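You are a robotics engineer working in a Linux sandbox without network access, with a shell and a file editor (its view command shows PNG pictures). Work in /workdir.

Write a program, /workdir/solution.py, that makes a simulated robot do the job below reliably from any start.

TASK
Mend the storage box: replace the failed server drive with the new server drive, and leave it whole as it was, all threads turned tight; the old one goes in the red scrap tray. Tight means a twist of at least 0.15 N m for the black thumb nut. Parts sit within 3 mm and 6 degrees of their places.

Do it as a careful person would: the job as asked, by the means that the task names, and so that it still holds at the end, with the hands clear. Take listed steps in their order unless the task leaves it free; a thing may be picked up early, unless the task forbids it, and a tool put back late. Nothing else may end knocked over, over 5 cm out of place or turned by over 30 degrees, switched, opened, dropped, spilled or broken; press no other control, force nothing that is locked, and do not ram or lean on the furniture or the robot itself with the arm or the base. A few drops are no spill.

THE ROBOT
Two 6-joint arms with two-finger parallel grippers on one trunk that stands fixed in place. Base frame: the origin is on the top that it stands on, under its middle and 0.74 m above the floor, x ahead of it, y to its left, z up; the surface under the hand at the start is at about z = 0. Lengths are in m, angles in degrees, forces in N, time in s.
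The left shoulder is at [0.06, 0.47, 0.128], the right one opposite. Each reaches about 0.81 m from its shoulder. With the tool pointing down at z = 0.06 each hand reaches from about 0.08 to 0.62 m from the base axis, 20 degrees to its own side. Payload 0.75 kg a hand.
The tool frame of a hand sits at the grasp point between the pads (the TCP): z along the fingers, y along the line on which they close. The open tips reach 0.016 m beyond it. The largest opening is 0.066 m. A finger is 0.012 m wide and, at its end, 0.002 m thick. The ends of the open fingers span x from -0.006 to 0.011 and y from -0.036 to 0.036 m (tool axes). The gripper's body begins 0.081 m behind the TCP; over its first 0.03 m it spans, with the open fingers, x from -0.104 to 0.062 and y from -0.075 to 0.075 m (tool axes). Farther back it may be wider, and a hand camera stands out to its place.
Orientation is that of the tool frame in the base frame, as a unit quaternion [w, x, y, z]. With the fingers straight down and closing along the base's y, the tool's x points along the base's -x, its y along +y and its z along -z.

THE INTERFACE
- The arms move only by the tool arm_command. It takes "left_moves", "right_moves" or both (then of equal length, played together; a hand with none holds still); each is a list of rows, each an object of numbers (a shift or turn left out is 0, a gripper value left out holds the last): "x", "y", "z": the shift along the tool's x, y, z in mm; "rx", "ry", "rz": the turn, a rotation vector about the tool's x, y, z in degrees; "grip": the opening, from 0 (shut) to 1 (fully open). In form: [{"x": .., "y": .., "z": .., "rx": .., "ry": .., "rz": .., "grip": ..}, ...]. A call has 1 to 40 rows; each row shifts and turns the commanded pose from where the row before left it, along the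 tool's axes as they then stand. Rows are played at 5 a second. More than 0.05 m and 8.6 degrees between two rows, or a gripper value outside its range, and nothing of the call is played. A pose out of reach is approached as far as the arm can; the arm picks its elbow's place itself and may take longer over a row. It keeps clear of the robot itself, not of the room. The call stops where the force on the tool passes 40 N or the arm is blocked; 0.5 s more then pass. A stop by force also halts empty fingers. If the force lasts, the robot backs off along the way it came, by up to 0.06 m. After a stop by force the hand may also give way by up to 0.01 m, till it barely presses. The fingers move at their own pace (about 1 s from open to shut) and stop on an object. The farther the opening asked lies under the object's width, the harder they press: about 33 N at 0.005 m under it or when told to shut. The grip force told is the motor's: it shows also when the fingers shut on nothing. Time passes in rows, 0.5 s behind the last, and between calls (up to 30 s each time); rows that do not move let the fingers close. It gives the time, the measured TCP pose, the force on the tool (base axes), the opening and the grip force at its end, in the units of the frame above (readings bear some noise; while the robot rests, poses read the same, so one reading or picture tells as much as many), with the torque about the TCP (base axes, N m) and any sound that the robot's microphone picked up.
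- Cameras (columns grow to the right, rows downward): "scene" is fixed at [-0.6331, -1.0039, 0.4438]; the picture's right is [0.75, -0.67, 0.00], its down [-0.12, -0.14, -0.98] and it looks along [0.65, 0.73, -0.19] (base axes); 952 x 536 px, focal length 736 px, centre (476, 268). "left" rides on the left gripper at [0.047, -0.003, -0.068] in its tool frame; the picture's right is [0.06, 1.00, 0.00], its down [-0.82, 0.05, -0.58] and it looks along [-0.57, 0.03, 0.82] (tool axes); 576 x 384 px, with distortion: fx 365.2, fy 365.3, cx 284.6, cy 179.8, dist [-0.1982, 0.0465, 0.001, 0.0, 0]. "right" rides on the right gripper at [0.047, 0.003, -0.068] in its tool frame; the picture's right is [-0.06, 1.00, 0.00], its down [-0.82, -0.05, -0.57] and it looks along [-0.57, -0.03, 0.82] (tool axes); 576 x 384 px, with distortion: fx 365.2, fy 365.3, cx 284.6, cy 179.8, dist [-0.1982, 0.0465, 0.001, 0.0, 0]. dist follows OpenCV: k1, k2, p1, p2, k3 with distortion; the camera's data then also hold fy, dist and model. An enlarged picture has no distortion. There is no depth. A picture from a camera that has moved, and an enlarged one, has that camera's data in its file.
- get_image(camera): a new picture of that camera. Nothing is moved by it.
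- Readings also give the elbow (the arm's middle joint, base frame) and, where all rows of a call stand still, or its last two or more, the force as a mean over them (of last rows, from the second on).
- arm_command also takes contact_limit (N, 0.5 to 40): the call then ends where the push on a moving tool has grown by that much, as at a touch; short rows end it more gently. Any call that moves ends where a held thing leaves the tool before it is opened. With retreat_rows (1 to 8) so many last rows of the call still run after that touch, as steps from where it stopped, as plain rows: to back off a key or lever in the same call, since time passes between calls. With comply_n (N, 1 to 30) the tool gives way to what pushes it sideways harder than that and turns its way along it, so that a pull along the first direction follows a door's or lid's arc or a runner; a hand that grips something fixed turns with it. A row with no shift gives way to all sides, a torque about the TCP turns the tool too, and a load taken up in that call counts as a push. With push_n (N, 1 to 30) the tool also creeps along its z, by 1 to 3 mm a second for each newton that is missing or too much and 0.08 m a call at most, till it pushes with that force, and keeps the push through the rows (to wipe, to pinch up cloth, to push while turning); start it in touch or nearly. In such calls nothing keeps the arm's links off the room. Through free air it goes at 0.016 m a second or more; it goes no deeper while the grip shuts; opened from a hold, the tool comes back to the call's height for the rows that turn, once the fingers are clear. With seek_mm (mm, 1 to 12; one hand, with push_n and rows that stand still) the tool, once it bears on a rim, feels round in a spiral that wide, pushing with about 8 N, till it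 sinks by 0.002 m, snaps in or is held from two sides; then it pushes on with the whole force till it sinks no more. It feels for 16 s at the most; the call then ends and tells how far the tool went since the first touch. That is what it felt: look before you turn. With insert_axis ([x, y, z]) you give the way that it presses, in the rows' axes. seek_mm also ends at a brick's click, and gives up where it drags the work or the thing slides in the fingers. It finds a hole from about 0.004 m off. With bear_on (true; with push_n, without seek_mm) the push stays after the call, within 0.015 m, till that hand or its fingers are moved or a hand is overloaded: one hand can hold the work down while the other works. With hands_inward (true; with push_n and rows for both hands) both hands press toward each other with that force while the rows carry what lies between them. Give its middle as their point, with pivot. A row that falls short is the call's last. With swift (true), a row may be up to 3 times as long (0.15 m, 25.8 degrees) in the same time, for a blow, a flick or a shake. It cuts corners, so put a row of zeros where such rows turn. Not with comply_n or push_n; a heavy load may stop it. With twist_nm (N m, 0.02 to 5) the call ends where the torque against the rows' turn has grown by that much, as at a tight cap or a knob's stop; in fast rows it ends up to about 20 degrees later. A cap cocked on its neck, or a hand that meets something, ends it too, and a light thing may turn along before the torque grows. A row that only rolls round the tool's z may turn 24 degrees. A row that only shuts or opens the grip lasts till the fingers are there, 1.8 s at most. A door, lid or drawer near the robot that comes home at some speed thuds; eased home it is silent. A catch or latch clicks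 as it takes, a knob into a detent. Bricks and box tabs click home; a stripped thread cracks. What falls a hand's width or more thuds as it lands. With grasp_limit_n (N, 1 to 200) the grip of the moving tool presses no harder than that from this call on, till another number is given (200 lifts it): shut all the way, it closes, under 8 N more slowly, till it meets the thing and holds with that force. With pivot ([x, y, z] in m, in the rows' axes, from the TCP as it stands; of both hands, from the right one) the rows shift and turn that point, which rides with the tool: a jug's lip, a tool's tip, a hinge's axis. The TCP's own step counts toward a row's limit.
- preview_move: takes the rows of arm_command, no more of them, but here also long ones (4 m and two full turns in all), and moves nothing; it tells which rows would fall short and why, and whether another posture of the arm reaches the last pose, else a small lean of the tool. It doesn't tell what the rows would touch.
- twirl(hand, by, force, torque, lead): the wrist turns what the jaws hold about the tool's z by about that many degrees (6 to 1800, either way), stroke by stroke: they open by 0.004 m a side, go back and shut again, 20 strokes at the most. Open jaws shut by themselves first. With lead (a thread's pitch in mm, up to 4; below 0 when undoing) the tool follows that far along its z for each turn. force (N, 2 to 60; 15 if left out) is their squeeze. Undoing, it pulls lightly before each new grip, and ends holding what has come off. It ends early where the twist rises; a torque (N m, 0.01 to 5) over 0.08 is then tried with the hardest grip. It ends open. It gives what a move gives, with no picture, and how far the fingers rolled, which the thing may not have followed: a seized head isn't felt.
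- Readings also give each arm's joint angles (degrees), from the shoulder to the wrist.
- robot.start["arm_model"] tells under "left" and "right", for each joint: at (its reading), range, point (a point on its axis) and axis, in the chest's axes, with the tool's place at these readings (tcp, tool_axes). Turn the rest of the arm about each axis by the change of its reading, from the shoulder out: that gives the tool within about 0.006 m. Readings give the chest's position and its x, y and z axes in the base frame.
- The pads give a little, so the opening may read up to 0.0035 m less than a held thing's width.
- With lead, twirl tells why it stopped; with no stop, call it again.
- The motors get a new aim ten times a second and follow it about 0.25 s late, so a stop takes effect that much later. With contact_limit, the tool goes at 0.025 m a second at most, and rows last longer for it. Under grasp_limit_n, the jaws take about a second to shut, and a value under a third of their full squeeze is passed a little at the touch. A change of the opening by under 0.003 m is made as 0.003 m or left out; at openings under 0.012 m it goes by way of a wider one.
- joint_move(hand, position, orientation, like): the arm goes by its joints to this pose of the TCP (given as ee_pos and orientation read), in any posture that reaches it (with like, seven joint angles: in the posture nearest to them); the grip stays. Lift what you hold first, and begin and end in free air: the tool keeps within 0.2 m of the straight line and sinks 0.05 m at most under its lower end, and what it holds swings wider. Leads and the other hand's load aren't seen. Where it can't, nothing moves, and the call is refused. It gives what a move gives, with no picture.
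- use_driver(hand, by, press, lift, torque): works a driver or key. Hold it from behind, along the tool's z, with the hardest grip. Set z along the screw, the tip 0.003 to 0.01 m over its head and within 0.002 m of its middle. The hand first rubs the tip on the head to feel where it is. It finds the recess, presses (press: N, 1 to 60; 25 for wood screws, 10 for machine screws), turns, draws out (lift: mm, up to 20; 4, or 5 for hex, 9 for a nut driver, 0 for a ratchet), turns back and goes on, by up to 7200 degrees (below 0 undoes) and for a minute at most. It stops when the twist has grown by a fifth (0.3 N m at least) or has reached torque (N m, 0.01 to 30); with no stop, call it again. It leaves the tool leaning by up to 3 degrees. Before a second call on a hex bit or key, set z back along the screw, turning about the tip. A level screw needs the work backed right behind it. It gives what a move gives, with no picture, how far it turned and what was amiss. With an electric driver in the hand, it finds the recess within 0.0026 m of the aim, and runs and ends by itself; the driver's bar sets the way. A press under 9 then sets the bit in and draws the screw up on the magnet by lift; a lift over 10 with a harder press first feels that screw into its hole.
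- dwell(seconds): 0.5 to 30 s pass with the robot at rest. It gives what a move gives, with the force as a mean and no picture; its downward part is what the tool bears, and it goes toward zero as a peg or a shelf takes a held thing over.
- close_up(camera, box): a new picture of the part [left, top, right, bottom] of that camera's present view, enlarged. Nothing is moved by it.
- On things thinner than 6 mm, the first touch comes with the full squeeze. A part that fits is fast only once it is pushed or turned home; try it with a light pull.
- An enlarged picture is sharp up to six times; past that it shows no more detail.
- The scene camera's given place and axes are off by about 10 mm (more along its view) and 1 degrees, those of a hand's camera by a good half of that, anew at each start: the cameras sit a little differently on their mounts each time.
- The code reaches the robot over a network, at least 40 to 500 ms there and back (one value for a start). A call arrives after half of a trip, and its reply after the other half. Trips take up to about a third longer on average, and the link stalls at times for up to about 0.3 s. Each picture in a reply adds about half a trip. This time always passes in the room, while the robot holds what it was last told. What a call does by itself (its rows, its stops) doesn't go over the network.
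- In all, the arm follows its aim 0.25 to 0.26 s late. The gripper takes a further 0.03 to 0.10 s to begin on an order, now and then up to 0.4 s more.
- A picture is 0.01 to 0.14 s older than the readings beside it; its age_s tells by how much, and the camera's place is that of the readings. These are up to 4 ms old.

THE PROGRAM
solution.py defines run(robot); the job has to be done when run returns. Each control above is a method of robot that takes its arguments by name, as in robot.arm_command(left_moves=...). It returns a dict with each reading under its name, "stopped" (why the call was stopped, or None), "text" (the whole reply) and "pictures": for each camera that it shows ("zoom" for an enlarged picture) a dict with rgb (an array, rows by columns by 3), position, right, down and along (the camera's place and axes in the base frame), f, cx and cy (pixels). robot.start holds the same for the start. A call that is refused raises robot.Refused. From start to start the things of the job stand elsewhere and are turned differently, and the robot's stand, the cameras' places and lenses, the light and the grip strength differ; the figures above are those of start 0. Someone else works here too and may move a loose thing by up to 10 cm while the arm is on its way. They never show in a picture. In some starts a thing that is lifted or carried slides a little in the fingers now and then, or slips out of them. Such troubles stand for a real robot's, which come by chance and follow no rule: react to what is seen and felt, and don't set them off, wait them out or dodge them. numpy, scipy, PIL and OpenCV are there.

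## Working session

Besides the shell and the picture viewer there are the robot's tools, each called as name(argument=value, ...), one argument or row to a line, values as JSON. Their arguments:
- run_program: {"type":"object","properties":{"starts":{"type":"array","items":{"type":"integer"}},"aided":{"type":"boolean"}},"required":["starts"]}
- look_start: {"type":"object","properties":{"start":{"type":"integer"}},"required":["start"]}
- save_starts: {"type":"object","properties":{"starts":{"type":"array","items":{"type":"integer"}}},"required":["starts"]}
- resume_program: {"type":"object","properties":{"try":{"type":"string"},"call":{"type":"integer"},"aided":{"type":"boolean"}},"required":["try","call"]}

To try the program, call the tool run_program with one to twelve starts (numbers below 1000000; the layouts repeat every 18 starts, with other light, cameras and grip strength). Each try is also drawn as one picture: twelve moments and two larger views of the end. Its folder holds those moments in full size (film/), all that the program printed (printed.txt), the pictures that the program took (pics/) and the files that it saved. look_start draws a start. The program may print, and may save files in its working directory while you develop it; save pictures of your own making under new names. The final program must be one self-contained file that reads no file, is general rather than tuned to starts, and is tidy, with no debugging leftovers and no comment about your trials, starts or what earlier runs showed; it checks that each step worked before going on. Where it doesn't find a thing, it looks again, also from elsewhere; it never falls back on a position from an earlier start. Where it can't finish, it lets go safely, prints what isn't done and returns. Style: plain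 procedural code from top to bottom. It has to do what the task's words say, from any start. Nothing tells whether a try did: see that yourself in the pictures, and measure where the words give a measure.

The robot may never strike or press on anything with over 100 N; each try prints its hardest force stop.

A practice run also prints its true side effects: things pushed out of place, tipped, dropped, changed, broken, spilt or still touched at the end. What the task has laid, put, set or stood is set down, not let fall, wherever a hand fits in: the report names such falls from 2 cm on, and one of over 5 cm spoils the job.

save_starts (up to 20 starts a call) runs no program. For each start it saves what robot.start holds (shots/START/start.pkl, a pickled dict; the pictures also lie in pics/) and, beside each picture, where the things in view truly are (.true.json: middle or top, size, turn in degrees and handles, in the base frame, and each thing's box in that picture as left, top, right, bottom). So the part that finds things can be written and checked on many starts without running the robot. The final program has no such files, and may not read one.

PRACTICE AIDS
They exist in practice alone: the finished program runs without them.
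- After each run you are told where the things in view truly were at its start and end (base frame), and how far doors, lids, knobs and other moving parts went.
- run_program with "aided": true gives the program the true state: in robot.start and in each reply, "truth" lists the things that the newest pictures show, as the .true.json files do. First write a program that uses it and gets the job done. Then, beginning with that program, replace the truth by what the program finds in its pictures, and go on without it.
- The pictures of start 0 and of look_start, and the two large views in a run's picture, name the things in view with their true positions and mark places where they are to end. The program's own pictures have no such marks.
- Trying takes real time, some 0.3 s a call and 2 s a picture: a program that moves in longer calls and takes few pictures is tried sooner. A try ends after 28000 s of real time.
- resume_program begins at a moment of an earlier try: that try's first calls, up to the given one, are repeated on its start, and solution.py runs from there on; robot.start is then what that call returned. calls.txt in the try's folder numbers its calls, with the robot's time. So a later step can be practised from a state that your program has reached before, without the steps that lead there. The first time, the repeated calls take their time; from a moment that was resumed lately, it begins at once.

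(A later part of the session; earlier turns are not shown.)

```bash
cd /workdir; cat dev/p3_see.py dev/p4_filter.py
```

```text
# ---------------------------------------------------------------- matching models to pictures

def project(pic, points):
    x, y = points[..., 0] / points[..., 2], points[..., 1] / points[..., 2]
    if pic.get("dist") is not None:
        k1, k2, p1, p2 = pic["dist"][:4]
        r2 = x * x + y * y
        g = 1 + k1 * r2 + k2 * r2 * r2
        x, y = x * g + 2 * p1 * x * y + p2 * (r2 + 2 * x * x), y * g + p1 * (r2 + 2 * y * y) + 2 * p2 * x * y
    return np.stack([pic["f"] * x + pic["cx"], pic.get("fy", pic["f"]) * y + pic["cy"]], -1)


def in_view(pic, points, border=3):
    """The pixels of points given in camera axes, and which of them the picture shows."""
    ahead = (points[..., 2] > 0.02) & (np.hypot(points[..., 0], points[..., 1]) < 1.3 * points[..., 2])
    u = project(pic, np.where(ahead[..., None], points, [0, 0, 1.0]))
    size = np.array(pic["rgb"].shape[1::-1])
    seen = ahead & (u > border).all(-1) & (u < size - 1 - border).all(-1)
    u = np.clip(u, 0, size - 1)
    if "hidden" in pic:
        seen &= pic["hidden"][u[..., 1].astype(int), u[..., 0].astype(int)] == 0
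    return u, seen


def cast(solids, eye, rays):
    """Where rays from eye first meet the solids, with the number of the solid and the face that they meet."""
    reach, which, face = np.full(len(rays), np.inf), np.full(len(rays), -1), np.full(len(rays), -1)
    rays = np.where(np.abs(rays) < 1e-9, 1e-9, rays)
    for k, (_, g, _) in enumerate(solids):
        if len(g) == 6:
            a, b = (g[:3] - eye) / rays, (g[3:] - eye) / rays
            near = np.minimum(a, b)
            enter, leave, side = near.max(1), np.maximum(a, b).min(1), near.argmax(1)
        else:
            e = eye[:2] - g[:2]
            square, along = rays[:, 0]**2 + rays[:, 1]**2, rays[:, :2] @ e
            root = along * along - square * (e @ e - g[2]**2)
            half = np.sqrt(np.maximum(root, 0))
            a, b = (g[3] - eye[2]) / rays[:, 2], (g[4] - eye[2]) / rays[:, 2]
            cap, wall = np.minimum(a, b), (-along - half) / square
            enter, side = np.maximum(cap, wall), np.where(cap > wall, 2, 3)
            leave = np.where(root > 0, np.minimum(np.maximum(a, b), (half - along) / square), -np.inf)
        hit = (enter < leave) & (enter > 0) & (enter < reach)
        reach[hit], which[hit], face[hit] = enter[hit], k, side[hit]
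    return reach, which, face


def tones(solids):
    return np.array([TONE[colour] for _, _, colour in solids] + [TONE["table"]])


def outline(solids, eye, focal):
    """Points about five pixels apart along all edges of the solids, and their directions."""
    points, ways = [], []

    def count(middle, length, least):
        return int(np.clip(length * focal / max(np.linalg.norm(middle - eye), 0.04) / 5, least, 150))

    def add_line(p, q):
        n = count((p + q) / 2, np.linalg.norm(q - p), 1)
        points.append(p + np.outer((np.arange(n) + 0.5) / n, q - p))
        ways.append(np.tile(unit(q - p), (n, 1)))

    for kind, g, _ in solids:
        if kind == "box":
            for a, i, j in itertools.product(range(3), (0, 3), (0, 3)):
                p = g[:3].copy()
                p[a - 1], p[a - 2] = g[(a - 1) % 3 + i], g[(a - 2) % 3 + j]
                add_line(p, p + np.eye(3)[a] * (g[a + 3] - g[a]))
        for z in {"cylinder": g[3:], "disc": g[4:]}.get(kind, ()):
            t = np.linspace(0, 2 * np.pi, count(np.r_[g[:2], z], 8 * g[2], 10), endpoint=False)
            points.append(np.c_[g[0] + g[2] * np.cos(t), g[1] + g[2] * np.sin(t), 0 * t + z])
            ways.append(np.c_[-np.sin(t), np.cos(t), 0 * t])
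        if kind == "cylinder":
            e = eye[:2] - g[:2]
            for s in (1, -1):
                t = np.arctan2(e[1], e[0]) + s * np.arccos(min(1, g[2] / np.linalg.norm(e)))
                flank = g[:2] + g[2] * np.array([np.cos(t), np.sin(t)])
                add_line(np.r_[flank, g[3]], np.r_[flank, g[4]])
    return np.vstack(points), np.vstack(ways)


def pixels(pic, T, points, ways):
    """The pixels of edge points, and the directions across the edges."""
    u = project(pic, apply(T, points))
    t = unit(project(pic, apply(T, points + 1e-4 * ways)) - u)
    return u, np.c_[-t[:, 1], t[:, 0]]


def visible_edges(pic, solids, T, others):
    """The edge points that should show, with the sense of their contrast and their weight."""
    eye = inv(T)[:3, 3]
    points, ways = outline(solids, eye, pic["f"])
    seen = in_view(pic, apply(T, points))[1]
    points, ways = points[seen], ways[seen]
    Q = apply(T, points)
    across = np.c_[pixels(pic, T, points, ways)[1], 0 * Q[:, 0]] * Q[:, 2:] * 1.2 / pic["f"]
    rays = np.vstack([Q, Q - across, Q + across])
    reach, which, face = cast(solids, eye, rays @ T[:3, :3])
    tone = tones(solids)[which]
    for more, pose in others:
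        reach2, which, face2 = cast(more, inv(pose)[:3, 3], rays @ pose[:3, :3])
        hit = reach2 < reach
        reach[hit], tone[hit], face[hit] = reach2[hit], tones(more)[which[hit]], face2[hit] + 10
    depth = (np.minimum(reach, 99).reshape(3, -1) - 1) * np.linalg.norm(Q, axis=1)
    contrast, face = np.diff(tone.reshape(3, -1)[1:], axis=0)[0], face.reshape(3, -1)
    keep = (depth[0] > -0.0003) & ((contrast != 0) | (face[1] != face[2]) | (np.abs(depth[1] - depth[2]) > 0.004))
    weight = np.where(contrast != 0, 1, 0.3) * np.linalg.norm(np.cross(ways, unit(points - eye)), axis=1)
    return points[keep], ways[keep], (np.sign(contrast) * (np.abs(contrast) > 0.33))[keep], weight[keep]


def edge_strength(pic, u, normals, sense, reach):
    """The strength of an edge at each half pixel along the normals."""
    if "channels" not in pic:
        r, g, b = cv2.split(cv2.GaussianBlur(pic["rgb"].astype(np.float32), (0, 0), 0.7))
        pic["channels"] = np.dstack([0.299 * r + 0.587 * g + 0.114 * b, g - (r + b) / 2, 0.7 * (r - b)])
    steps = np.arange(-reach - 1, reach + 1.01, 0.5)
    profile = 0
    for along in (-1.5, 0, 1.5):
        start = u + along * np.c_[normals[:, 1], -normals[:, 0]]
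        xy = (start[:, None] + steps[None, :, None] * normals[:, None]).astype(np.float32)
        profile = profile + cv2.remap(pic["channels"], xy, None, cv2.INTER_CUBIC, borderMode=cv2.BORDER_REPLICATE) / 3
    slope = profile[:, 2:] - profile[:, :-2]
    return steps[1:-1], np.linalg.norm(slope, axis=2) * (slope[..., 0] * sense[:, None] >= 0)


def edge_candidates(pic, u, normals, sense, reach):
    """The places and the worth of the four strongest edges along each normal."""
    steps, strength = edge_strength(pic, u, normals, sense, reach)
    a, b, c = strength[:, :-2], strength[:, 1:-1], strength[:, 2:]
    peak = np.where((b > a) & (b >= c) & (b > 2.5), b, 0)
    place = steps[1:-1] + 0.25 * (a - c) / np.minimum(a - 2 * b + c, -1e-6)
    best = np.argsort(-peak, axis=1)[:, :4]
    peak, place = np.take_along_axis(peak, best, 1), np.take_along_axis(place, best, 1)
    return np.where(peak > 0, place, 0), peak**2 / (peak**2 + 64)


def edge_jacobian(pic, T, points, normals, centre):
    u = project(pic, apply(T, points))
    moved = [project(pic, apply(T @ nudge(e, centre), points)) for e in np.eye(6) * 1e-3]
    return u, ((np.array(moved) - u) * normals).sum(2).T * 1e3


def coarse_match(pic, edges, T, centre, doubt):
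    """Of many poses that the doubt allows, the one whose edges best meet those of the picture."""
    points, ways, sense, weight = edges
    u, normals = pixels(pic, T, points, ways)
    J = edge_jacobian(pic, T, points, normals, centre)[1] @ np.linalg.cholesky(doubt)
    _, spread, axes = np.linalg.svd(J / np.sqrt(len(J)), full_matrices=False)
    reach = int(min(4 * np.linalg.norm(spread) + 4, 90))
    steps, strength = edge_strength(pic, u, normals, sense, reach)
    strength = (strength**2 / (strength**2 + 150)).astype(np.float32)
    rng, rows = np.random.default_rng(0), np.arange(len(u))
    best, scatter = np.zeros((1, 6)), np.full(6, 1.3)
    for blur in np.geomspace(max(spread[0] / 4, 1.5), 1.2, 4):
        smooth = cv2.GaussianBlur(strength, (int(blur * 6) * 2 + 1, 1), blur * 2) * weight[:, None]
        tries = np.vstack([best, best[rng.integers(len(best), size=2500)] + rng.normal(size=(2500, 6)) * scatter @ axes])
        column = np.clip(np.round((tries @ J.T - steps[0]) * 2).astype(int), 0, len(steps) - 1)
        worth = smooth[rows, column].sum(1) * (1 - 0.004 * (tries**2).sum(1))
        best, scatter = tries[np.argsort(-worth)[:25]], np.minimum(0.8, 1.2 * blur / (spread + 1e-6))
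    return T @ nudge(np.linalg.cholesky(doubt) @ best[0], centre)


def match(pic, edges_at, expected, centre, doubt):
    """Fit a model's edges to a picture, starting from its expected pose in camera axes."""
    T, prior = expected, np.linalg.inv(doubt)
    edges = edges_at(T)
    if len(edges[0]) < 12:
        return None
    T = coarse_match(pic, edges, T, centre, doubt)
    for reach, width in ((8, 2.5), (4, 1.3), (3, 0.7)):
        points, ways, sense, weight = edges_at(T)
        if len(points) < 12:
            return None
        start, normals = pixels(pic, T, points, ways)
        places, worth = edge_candidates(pic, start, normals, sense, reach)
        for _ in range(5):
            u, J = edge_jacobian(pic, T, points, normals, centre)
            miss = places - ((u - start) * normals).sum(1)[:, None]
            chance = worth * np.exp(-0.5 * (miss / width)**2)
            share = chance / (chance.sum(1, keepdims=True) + 0.15) * weight[:, None] / (6 * width**2)
            info, pull = (J.T * share.sum(1)) @ J, J.T @ (share * miss).sum(1)
            step = np.linalg.solve(info + prior, pull - prior @ offset(expected, T, centre))
            last, T = T, T @ nudge(step, centre)
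    good = chance.max(1) > 0.15
    telling = weight[:, None] * J[:, :2]**2  # how much each point tells of the place along the model's x and y
    spare = 2 * telling.max(0) + 1e-9
    return {"pose": last, "info": info, "pull": pull, "score": good @ weight / weight.sum(), "count": good @ weight,
            "pixels": u, "good": good,
            "ends": ((good @ telling + spare) / (telling.sum(0) + spare)).min()}


def finger_edges(pic, T, width):
    points, ways, sense = [], [], []
    for s in (1, -1):
        corners = FINGER * [1, s, 1] + [0, s * width / 2, 0]
        for p, q, shares in zip(corners, corners[1:], ((0.3, 0.95, 30), (0.2, 0.8, 8), (0.05, 0.95, 40))):
            points.append(p + np.outer(np.linspace(*shares), q - p))
            ways.append(np.tile(unit(q - p), (shares[2], 1)))
            sense.append(np.full(shares[2], s))
    points, ways, sense = np.vstack(points), np.vstack(ways), np.concatenate(sense)
    seen = in_view({k: v for k, v in pic.items() if k != "hidden"}, apply(T, points))[1]
    return points[seen], ways[seen], sense[seen], np.ones(seen.sum())


def finger_mask(pic, T, width):
    mask = np.zeros(pic["rgb"].shape[:2], np.uint8)
    corners = np.vstack([FINGER, KNUCKLE, FINGER[:1]])
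    rim = np.vstack([np.linspace(p, q, 12) for p, q in zip(corners, corners[1:])])
    for s in (1, -1):
        Q = apply(T, rim * [1, s, 1] + [0, s * width / 2, 0])
        Q[:, 2] = np.maximum(Q[:, 2], np.hypot(Q[:, 0], Q[:, 1]) / 1.5)
        cv2.fillPoly(mask, [np.round(project(pic, Q)).astype(np.int32)], 1)
    grow = 2 * int(pic["f"] / 73) + 1
    return cv2.dilate(mask, np.ones((grow, grow), np.uint8))


# ---------------------------------------------------------------- the filter
# Its blocks: for each arm the joints' offsets, their slack, their sag and the camera's mounting;
# for each part a nudge of its pose, which is given relative to its owner (a part, a hand or the table).

def add_block(name, spread, mean=0.0):
    """Start a block of the filter afresh."""
    if name not in S["block"]:
        S["block"][name] = np.arange(len(S["x"]), len(S["x"]) + 6)
        S["x"], S["P"] = np.pad(S["x"], (0, 6)), np.pad(S["P"], (0, 6))
    k = S["block"][name]
    S["P"][k], S["P"][:, k], S["x"][k] = 0, 0, mean
    loosen(name, spread)


def loosen(name, spread):
    k = S["block"][name]
    S["P"][k, k] += np.square(spread)


def value(name):
    return S["x"][S["block"][name]]


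def put(name, pose, spread, owner=None):
    """Enter a part at a pose relative to its owner."""
    add_block(name, spread)
    S["parts"][name] = {"pose": pose, "owner": owner}


def joint_error(hand, q):
    lever = np.sin(np.radians([0, q[1] + ELBOW_BEND, q[1] + q[2], 0, q[1] + q[2] + q[4], 0]))
    return value(hand + " offset") + value(hand + " slack") + value(hand + " sag") * lever


def where(name):
    """The believed pose of a part, of a hand, or of a hand's camera, in the base frame."""
    if name is None:
        return np.eye(4)
    if name in SIDE:
        q = S[name]["q"]
        return forward(name, q + joint_error(name, q))
    if name.endswith(" camera"):
        hand = name.split()[0]
        return where(hand) @ S[hand]["mount"] @ nudge(value(name))
    part = S["parts"][name]
    return where(part["owner"]) @ part["pose"] @ nudge(value(name))


def blocks_of(name):
    if name is None:
        return set()
    if name in SIDE:
        return {name + " offset", name + " slack", name + " sag"}
    return {name} | blocks_of(name.split()[0] if name.endswith(" camera") else S["parts"][name]["owner"])


def relative(base, name, centre=ORIGIN):
    """The pose of name in base's axes, and its derivative by the filter's state."""
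    T = inv(where(base)) @ where(name)
    J = np.zeros((6, len(S["x"])))
    for block in blocks_of(base) ^ blocks_of(name):
        for k in S["block"][block]:
            S["x"][k] += 1e-3
            J[:, k] = offset(T, inv(where(base)) @ where(name), centre) * 1e3
            S["x"][k] -= 1e-3
    return T, J


def absorb(base, name, centre, pose, info, pull=np.zeros(6)):
    """Take in a measurement of name in base's axes: a pose, its information and the fit's remaining pull."""
    before, P = S["x"].copy(), S["P"]
    for _ in range(3):
        T, J = relative(base, name, centre)
        gain = P @ J.T @ np.linalg.inv(np.eye(6) + info @ J @ P @ J.T)
        S["x"] = before + gain @ (pull + info @ (offset(T, pose, centre) + J @ (S["x"] - before)))
    P = P - gain @ info @ J @ P
    S["P"] = (P + P.T) / 2


def hand_to(name, owner, spread):
    """Give a part another owner, where it stands."""
    T, J = relative(owner, name)
    k = S["block"][name]
    change = np.eye(len(S["x"]))
    change[k] = J
    S["P"], S["x"][k] = change @ S["P"] @ change.T, 0
    S["parts"][name] = {"pose": T, "owner": owner}
    loosen(name, spread)


def mask_picture(pic):
    """Mark what the fingers hide and what glare has wiped out."""
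    hand = pic["hand"]
    glare = cv2.erode((pic["rgb"].min(2) > 248).astype(np.uint8), np.ones((5, 5)))
    pic["hidden"] = glare | finger_mask(pic, inv(where(hand + " camera")) @ where(hand), S[hand]["width"])


def picture(hand, box=None):
    if box is None:
        pic = dict(S["robot"].get_image(camera=hand)["pictures"][hand])
    else:
        pic = dict(S["robot"].close_up(camera=hand, box=[int(b) for b in box])["pictures"]["zoom"])
    pic.update(hand=hand, q=S[hand]["q"], eye=inv(where(hand + " camera")))
    mask_picture(pic)
    return pic


def measure(pic, name, edges_at, centre, least):
    """Match a model and, if the picture bears it out, let the filter learn from it."""
    camera = pic["hand"] + " camera"
    T, J = relative(camera, name, centre)
    found = match(pic, edges_at, T, centre, 1.5 * J @ S["P"] @ J.T + np.diag(FIT_FLOOR**2 * 4))
    if found is None or found["score"] < least:
        return None
    depth = np.r_[DEPTH_FLOOR * 1000 * (centre - inv(T)[:3, 3]), 0, 0, 0]
    soften = np.linalg.inv(np.eye(6) + found["info"] @ (np.diag(FIT_FLOOR**2) + np.outer(depth, depth)))
    absorb(camera, name, centre, found["pose"], soften @ found["info"], soften @ found["pull"])
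    return found


def see_fingers(pic):
    hand = pic["hand"]
    found = measure(pic, hand, lambda T: finger_edges(pic, T, S[hand]["width"]), ORIGIN, 0.6)
    mask_picture(pic)
    return found


def riders(name):
    """The parts that sit in their places on a part, or that a hand holds."""
    return [n for n, part in S["parts"].items() if part["owner"] == name]


def assembly(name):
    return MODEL[name] + [solid for n in riders(name) for solid in shifted(MODEL[n], inv(where(name)) @ where(n))]


def surroundings(hand, eye, name):
    """All that may hide a part from a hand's camera, or lie behind it."""
    others = [(MODEL[n], eye @ where(n)) for n, part in S["parts"].items() if name not in (n, part["owner"])]
    return others + [(GRIPPER, eye @ where(OTHER[hand]))]


def see(pic, name, least=0.65):
    """Match a part, with all that sits in place on it, to a picture."""
    eye = inv(where(pic["hand"] + " camera"))
    solids, others = assembly(name), surroundings(pic["hand"], eye, name)
    points = visible_edges(pic, solids, eye @ where(name), others)[0]
    if len(points) < 12:
        return None
    return measure(pic, name, lambda T: visible_edges(pic, solids, T, others), points.mean(0), least)
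```

```bash
cd /workdir; cat dev/p5_move.py dev/p6_find.py
```

```text
# ---------------------------------------------------------------- moving the arms
# A joint only follows once its aim leads it by its dead band. For each arm the program keeps the joint
# readings q, the lead that the aim has at present, and the bands, which it learns on the way.

def read_pose(reply, hand):
    w, x, y, z = reply[hand + "_orientation"]
    return frame(reply[hand + "_ee_pos"], Rotation.from_quat([x, y, z, w]).as_matrix())


def note_joints(hand, q):
    """Each joint that has moved takes up its slack anew."""
    travel = np.abs(q - S[hand].get("q", q))
    moved = S["block"][hand + " slack"][travel > 0.12]
    S["P"][moved], S["P"][:, moved], S["x"][moved] = 0, 0, 0
    loosen(hand + " slack", SLACK * (travel > 0.12))
    loosen(hand + " offset", 0.06 * SLACK * np.sqrt(travel.max()))
    S[hand]["q"] = q


def take_reply(reply):
    """Note the readings of a reply; the rounded joint angles are refined with the tool's pose."""
    S["reply"] = reply
    for hand in SIDE:
        q = np.delete(np.array(reply[hand + "_joint angles"], float), 2)
        J = joint_jacobian(hand, q)
        note_joints(hand, q + np.linalg.solve(J.T @ J + 2 * np.eye(6), J.T @ gap(read_pose(reply, hand), forward(hand, q))))
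        S[hand]["width"] = reply[hand + "_gripper_width"]
    return reply


def begin(robot):
    S.clear()
    S.update(robot=robot, x=np.zeros(0), P=np.zeros((0, 0)), block={}, parts={}, heard="", seat=dict(SEAT), running={}, barred=[])
    for hand in SIDE:
        pic = robot.start["pictures"][hand]
        axes = Rotation.from_matrix(np.array([pic["right"], pic["down"], pic["along"]]).T).as_matrix()
        S[hand] = {"mount": inv(read_pose(robot.start, hand)) @ frame(pic["position"], axes), "lead": np.zeros(6),
                   "band": np.array([0.33, 0.5, 0.42, 0.18, 0.1, 0.36]), "doubt": np.array([np.diag([0.16, 0.01])] * 6)}
        add_block(hand + " offset", [1, 0.6, 0.8, 2.2, 2.2, 3])
        add_block(hand + " slack", SLACK)
        add_block(hand + " sag", [0, 0.2, 0.4, 0, 0.2, 0], [0, 0.1, 0.4, 0, 0.1, 0])
        add_block(hand + " camera", [2, 2, 5.5, 0.6, 0.6, 0.6])
    take_reply(robot.start)


def readings_for(hand, T):
    """The joint readings at which the tool truly stands at T."""
    q = inverse(hand, T)
    return q - joint_error(hand, q)


def margin(hand, T):
    """By how many degrees a pose keeps off the nearest limit of a joint."""
    q = readings_for(hand, T)
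    return min((q - JOINT_LOW).min(), (JOINT_HIGH - q).min())


def leaning_on(hand, force):
    """The lead of the joints that makes the tool push with a force."""
    return joint_jacobian(hand, S[hand]["q"])[:3].T @ force * (0.18 / np.pi) / STIFFNESS


def rows_through(hand, aims):
    poses = [forward(hand, q) for q in aims]
    return [dict(zip(("x", "y", "z", "rx", "ry", "rz"), offset(A, B).tolist())) for A, B in zip(poses, poses[1:])]


def holding(hand, name):
    return abs(S[hand]["width"] - GRIP[name]["width"]) < 0.004


def command(hand, rows, free=True, **options):
    """Send rows to an arm; tells whether they were stopped, which is a trouble if the way was meant to be free."""
    stopped = take_reply(S["robot"].arm_command(**{hand + "_moves": rows}, **options))["stopped"]
    S["heard"] += S["reply"]["text"].partition("heard:")[2].partition("\n")[0]
    for arm in (S["left"], S["right"]) if stopped else ():
        arm["lead"] = np.zeros(6)
        arm["doubt"][:, 0, 0] += 0.1
    for name in riders(hand):
        if not holding(hand, name):
            put(name, flat(*where(name)[:2, 3], heading(where(name))), [10, 10, 0.5, 0.2, 0.2, 5])
            raise Trouble("the %s has slipped out of the fingers" % name)
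    if stopped and free:
        raise Trouble("the %s arm was stopped: %s" % (hand, stopped))
    return bool(stopped)


def play(hand, path, opening=None, free=True, **options):
    """Run through a list of joint readings, leading each joint by its band; tells why it stopped, if it did."""
    arm = S[hand]
    aims, goal, way = [arm["q"] + arm["lead"]], arm["q"], np.zeros(6)
    for q in path:
        moves = np.abs(q - goal) > 0.03
        way, goal = np.where(moves, np.sign(q - goal), way), np.where(moves, q, goal)
        aims.append(goal + arm["band"] * way)
    aims += [aims[-1], goal]
    rows = rows_through(hand, aims)
    if opening is not None:
        rows[0]["grip"] = opening / FULL_OPENING
    distance = np.abs(goal - arm["q"]).max()
    if command(hand, rows, free, **options):
        return S["reply"]["stopped"]
    arm["lead"] = goal - arm["q"]
    for j in range(6) if free else ():
        doubt = arm["doubt"][j]
        doubt += np.diag([0.001 + (0.015 * distance)**2, 0.00002 + (0.001 * distance)**2])
        if way[j]:
            sense = np.array([1, way[j]])
            gain = doubt @ sense / (sense @ doubt @ sense + 0.14**2)
            doubt -= np.outer(gain, sense @ doubt)
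            bias, wider = gain * (goal[j] - arm["q"][j])
            arm["lead"][j] -= bias
            arm["band"][j] = np.clip(arm["band"][j] + wider, 0.03, 1.2)
    return None


def bear(hand, q, force):
    """Go over, bit by bit, to pushing upward with a force from the joint readings q."""
    aims = np.linspace(S[hand]["q"] + S[hand]["lead"], q + leaning_on(hand, [0, 0, force]), 4)
    return play(hand, aims[1:], free=False)


def line(hand, T, step=20.0, **options):
    """Move the tool along a straight line, step millimetres a row."""
    A = where(hand)
    way = gap(T, A)
    n = int(np.clip(np.ceil(max(np.linalg.norm(way[:3]) / step, np.linalg.norm(way[3:]) / 6)), 1, 35))
    shares = np.arange(1, n + 1) / n
    if n > 1:
        shares = np.r_[0.3 / n, shares[:-1], 1 - 0.3 / n, 1]
    return play(hand, [readings_for(hand, between(A, T, s)) for s in shares], **options)


def swing(hand, poses, opening=None):
    """Move through free air by the joints, from pose to pose."""
    knots = [S[hand]["q"]] + [readings_for(hand, T) for T in poses]
    fine = np.vstack([np.linspace(a, b, 20) for a, b in zip(knots, knots[1:])])
    steps = [np.linalg.norm(gap(forward(hand, a), forward(hand, b)).reshape(2, 3), axis=1) for a, b in zip(fine, fine[1:])]
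    rows = np.r_[0, np.cumsum((np.array(steps) / [28, 6.5]).max(1))]
    n = int(rows[-1]) + 2
    path = np.array([np.interp(np.r_[0.3, np.arange(1, n), n - 0.3, n] / n * rows[-1], rows, joint) for joint in fine.T]).T
    for part in np.array_split(path, len(path) // 36 + 1):
        play(hand, part, opening)


def settle(hand, goal, limits, point=ORIGIN, tries=8):
    """Bring a point of the tool within limits (base axes) of where the tool pose goal() has it."""
    arm = S[hand]
    for attempt in range(tries + 1):
        now = where(hand) @ frame(point)
        miss = gap(goal() @ frame(point), now) / limits
        if np.abs(miss).max() < 1 or attempt == tries:
            return np.abs(miss).max()
        J = joint_jacobian(hand, arm["q"])
        J[:3] += np.cross(np.radians(J[3:].T), (now[:3, 3] - where(hand)[:3, 3]) * 1000).T
        J /= np.asarray(limits, float)[:, None]
        best = (np.inf, None)
        for used in itertools.product((0, 1), repeat=6):
            A = J * used
            step = np.linalg.solve(A.T @ A + 0.05 * np.eye(6), A.T @ miss)
            cost = np.sum((miss - A @ step)**2) + np.sum((0.1 * A)**2)
            if any(used) and cost < best[0]:
                best = (cost, step)
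        play(hand, [arm["q"] + best[1] / max(1, np.abs(best[1]).max() / 2.5)])


def set_grip(hand, opening):
    command(hand, [{"grip": min(opening / FULL_OPENING, 1)}])


def roll(hand, turn, pause=0):
    """Turn the tool about its own axis, clockwise seen from above; gives the twist that it then bears."""
    n = int(np.ceil(abs(turn) / 22))
    command(hand, [{"rz": turn / n}] * n + [{"rz": 0}] * pause)
    return -read_pose(S["reply"], hand)[:3, 2] @ S["reply"][hand + "_torque"]


# ---------------------------------------------------------------- finding things by their colours

def colours(pic):
    """Which pixels have which colour; the black fingers give the measure for cast and brightness."""
    if "colours" not in pic:
        smooth = cv2.GaussianBlur(pic["rgb"].astype(np.float32), (0, 0), 1.2)
        r, g, b = cv2.split(np.log((smooth + 6) / (S[pic["hand"]]["black"] + 6)))
        green, warm, bright = g - (r + b) / 2, r - b, np.exp((r + g + b) / 3)
        table = (green > 0.075) & (green < 0.35) & (np.abs(warm + 0.07) < 0.2) & (bright > 1.3)
        plain = (np.abs(warm) < 0.25) & ~table
        pic["colours"] = {"table": table, "dark": plain & (bright < 2.2), "light": plain & (bright > 2.6),
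                          "red": (r - g > 0.4) & (g - b < 0.25), "orange": (r - g > 0.2) & (g - b > 0.25),
                          "blue": warm < -0.35}
    return pic["colours"]


def count_colour(pics, points, colour):
    """For each point, how many pictures show it and how many of them show the colour there."""
    views, votes = np.zeros(points.shape[:-1], np.float32), np.zeros(points.shape[:-1], np.float32)
    for pic in pics:
        u, seen = in_view(pic, apply(pic["eye"], points))
        views += seen
        votes += seen & colours(pic)[colour][u[..., 1].round().astype(int), u[..., 0].round().astype(int)]
    return views, votes


def level(z, cell):
    x, y = np.meshgrid(np.arange(AREA[0, 0], AREA[1, 0], cell), np.arange(AREA[0, 1], AREA[1, 1], cell))
    return np.dstack([x, y, np.full(x.shape, z)])


def patches(solids):
    """The coloured patches that solids show from above: colour, height, and points with weights for and against."""
    corners = np.vstack([bounds(solid) for solid in solids])
    x, y = np.meshgrid(*[np.arange(a - 0.016, b + 0.016, 0.002) for a, b in zip(corners.min(0)[:2], corners.max(0)[:2])])
    which = cast(solids, np.array([0, 0, 1000.0]), np.c_[x.ravel(), y.ravel(), np.full(x.size, -1000.0)])[1].reshape(x.shape)
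    looks = [(solid[2], round(bounds(solid)[1, 2], 3)) for solid in solids]
    found = []
    for colour, z in sorted(set(looks)):
        own = np.array([look == (colour, z) for look in looks] + [False])[which]
        strange = np.array([look[0] != colour for look in looks] + [True])[which]
        inside, outside = [a & (cv2.dilate(b.astype(np.uint8), np.ones((15, 15))) > 0) for a, b in ((own, strange), (strange, own))]
        if outside.any() and cv2.erode(own.astype(np.uint8), np.ones((2, 2))).sum() > 60:
            use = inside | outside
            found.append((colour, z, np.c_[x[use], y[use]], (inside / inside.sum() - outside / outside.sum())[use]))
    return found


def search(solids, pics, foot, cell=0.004):
    """The likeliest upright poses of the solids, standing at the height foot, each with its worth from 0 to 1."""
    layers = []
    for colour, z, points, weights in patches(solids):
        views, votes = count_colour(pics, level(foot + z, cell), colour)
        layers.append((votes / (views + min(2, len(pics) / 8)), points, weights))
    yaws, ground, worth = np.arange(-180, 0, 4), level(foot, cell), []
    for yaw in yaws:
        product = 1
        for shares, points, weights in layers:
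            cells = np.round(points @ rot([0, 0, yaw])[:2, :2].T / cell).astype(int)
            half = np.abs(cells).max()
            kernel = np.zeros((2 * half + 1, 2 * half + 1), np.float32)
            np.add.at(kernel, (cells[:, 1] + half, cells[:, 0] + half), weights)
            product = product * np.maximum(cv2.filter2D(shares, -1, kernel), 0.02)
        worth.append(product**(1 / len(layers)))
    worth, best = np.array(worth), []
    for _ in range(3):
        k, i, j = np.unravel_index(worth.argmax(), worth.shape)
        best.append((worth[k, i, j], flat(*ground[i, j, :2], yaws[k], foot)))
        alike = np.abs((yaws - yaws[k] + 90) % 180 - 90) < 30
        worth[alike[:, None, None] & (np.linalg.norm(ground - ground[i, j], axis=2) < 0.05)] = 0
    return best


def review(pics, name=None, least=0.7):
    """Go through earlier pictures with what is known now; gives the number of the part's edge points that matched."""
    matched = 0
    for pic in pics:
        note_joints(pic["hand"], pic["q"])
        found = name and see(pic, name, least)
        matched += found["count"] if found else 0
        pic["eye"] = inv(where(pic["hand"] + " camera"))
    take_reply(S["reply"])
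    return matched


def shown(pic, name):
    """The share of a part that lies in a picture."""
    return in_view(pic, apply(pic["eye"] @ where(name), lattice(assembly(name), 0.02)))[1].mean()


def identify(name, pics, feet):
    """Enter a loose part at the pose, out of those that its colours suggest, at which its edges match best."""
    if name not in S["parts"]:
        put(name, flat(9, 9, -90), FIXED)
    start = best = (40, S["x"], S["P"], S["parts"][name])
    last = where(name)
    taken = [where(n)[:3, 3] for n in S["parts"] if n != name and n.split()[0:2].count("drive") + (n in NUTS)]
    poses = sorted((found for foot in feet for found in search(assembly(name), pics, foot)), key=lambda found: -found[0])
    for worth, pose in poses[:5]:
        if worth < max(0.05, 0.5 * poses[0][0]) or any(np.linalg.norm(pose[:3, 3] - place) < 0.015 for place in taken):
            continue
        S["x"], S["P"] = start[1].copy(), start[2].copy()
        put(name, pose @ flat(0, 0, 180 * (pose[:3, 0] @ last[:3, 0] < 0)), [6, 6, 0.5, 0.2, 0.2, 4])
        matched = review(sorted(pics, key=lambda pic: -shown(pic, name)), name)
        if matched > best[0]:
            best = (matched, S["x"], S["P"], S["parts"][name])
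    S["x"], S["P"], S["parts"][name] = best[1:]
    review(pics)
    return best is not start


def dark_share(name, side, pics):
    """How much of one of a drive's broad faces looks dark; the label is bright, the back is dark."""
    face = [[0.008 * side, y, z] for y in np.linspace(-0.02, 0.02, 5) for z in np.linspace(0.06, 0.085, 5)]
    facing = [pic for pic in pics if side * unit(inv(pic["eye"] @ where(name))[:3, 3])[0] > 0.25]
    views, dark = count_colour(facing, apply(where(name), face), "dark")
    return (dark.sum() + 3) / (views.sum() + 5)


def survey_heights(pics, known):
    """The height up to which the room over each cell may be taken: a line of sight to the table proves room free."""
    heights = np.full(level(0, CELL).shape[:2], HIGHEST, np.float32)
    for z in np.linspace(HIGHEST - 0.02, 0, 14):
        views, votes = count_colour(pics, level(z, CELL), "table")
        heights[votes >= np.clip(views / 3, 1, 2)] = z
    heights = np.pad(cv2.medianBlur(heights, 3)[1:-1, 1:-1], 1, constant_values=HIGHEST)
    rows = np.flatnonzero((heights == 0).sum(1) > 20)
    heights[:rows[0] + 5] = heights[rows[-1] - 4:] = 0.001  # beside the table there is air, but nothing to stand on
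    for hand in SIDE:  # an arm hides the table round its own foot
        out = np.linalg.norm(level(0, CELL)[..., :2] - shoulder(hand)[:2], axis=2)
        heights = np.minimum(heights, np.select([out < 0.07, out < 0.16], [0.17, 0.02], HIGHEST)).astype(np.float32)
    for name, rim in known.items():
        covered = stamp(np.zeros_like(heights), MODEL[name], where(name))
        heights[widened(covered, rim) > 0] = 0
    return heights


def stamp(heights, solids, T):
    """Raise a map of heights to the solids."""
    for solid in solids:
        corners = apply(T, list(itertools.product(*bounds(solid).T)))
        cover = np.zeros_like(heights)
        hull = cv2.convexHull(np.round((corners[:, :2] - AREA[0]) / CELL).astype(np.int32))
        heights = np.maximum(heights, cv2.fillConvexPoly(cover, hull, float(corners[:, 2].max())))
    return heights


def widened(heights, rim):
    size = 2 * round(rim / CELL) + 1
    return cv2.dilate(heights, cv2.getStructuringElement(cv2.MORPH_ELLIPSE, (size, size)))
```

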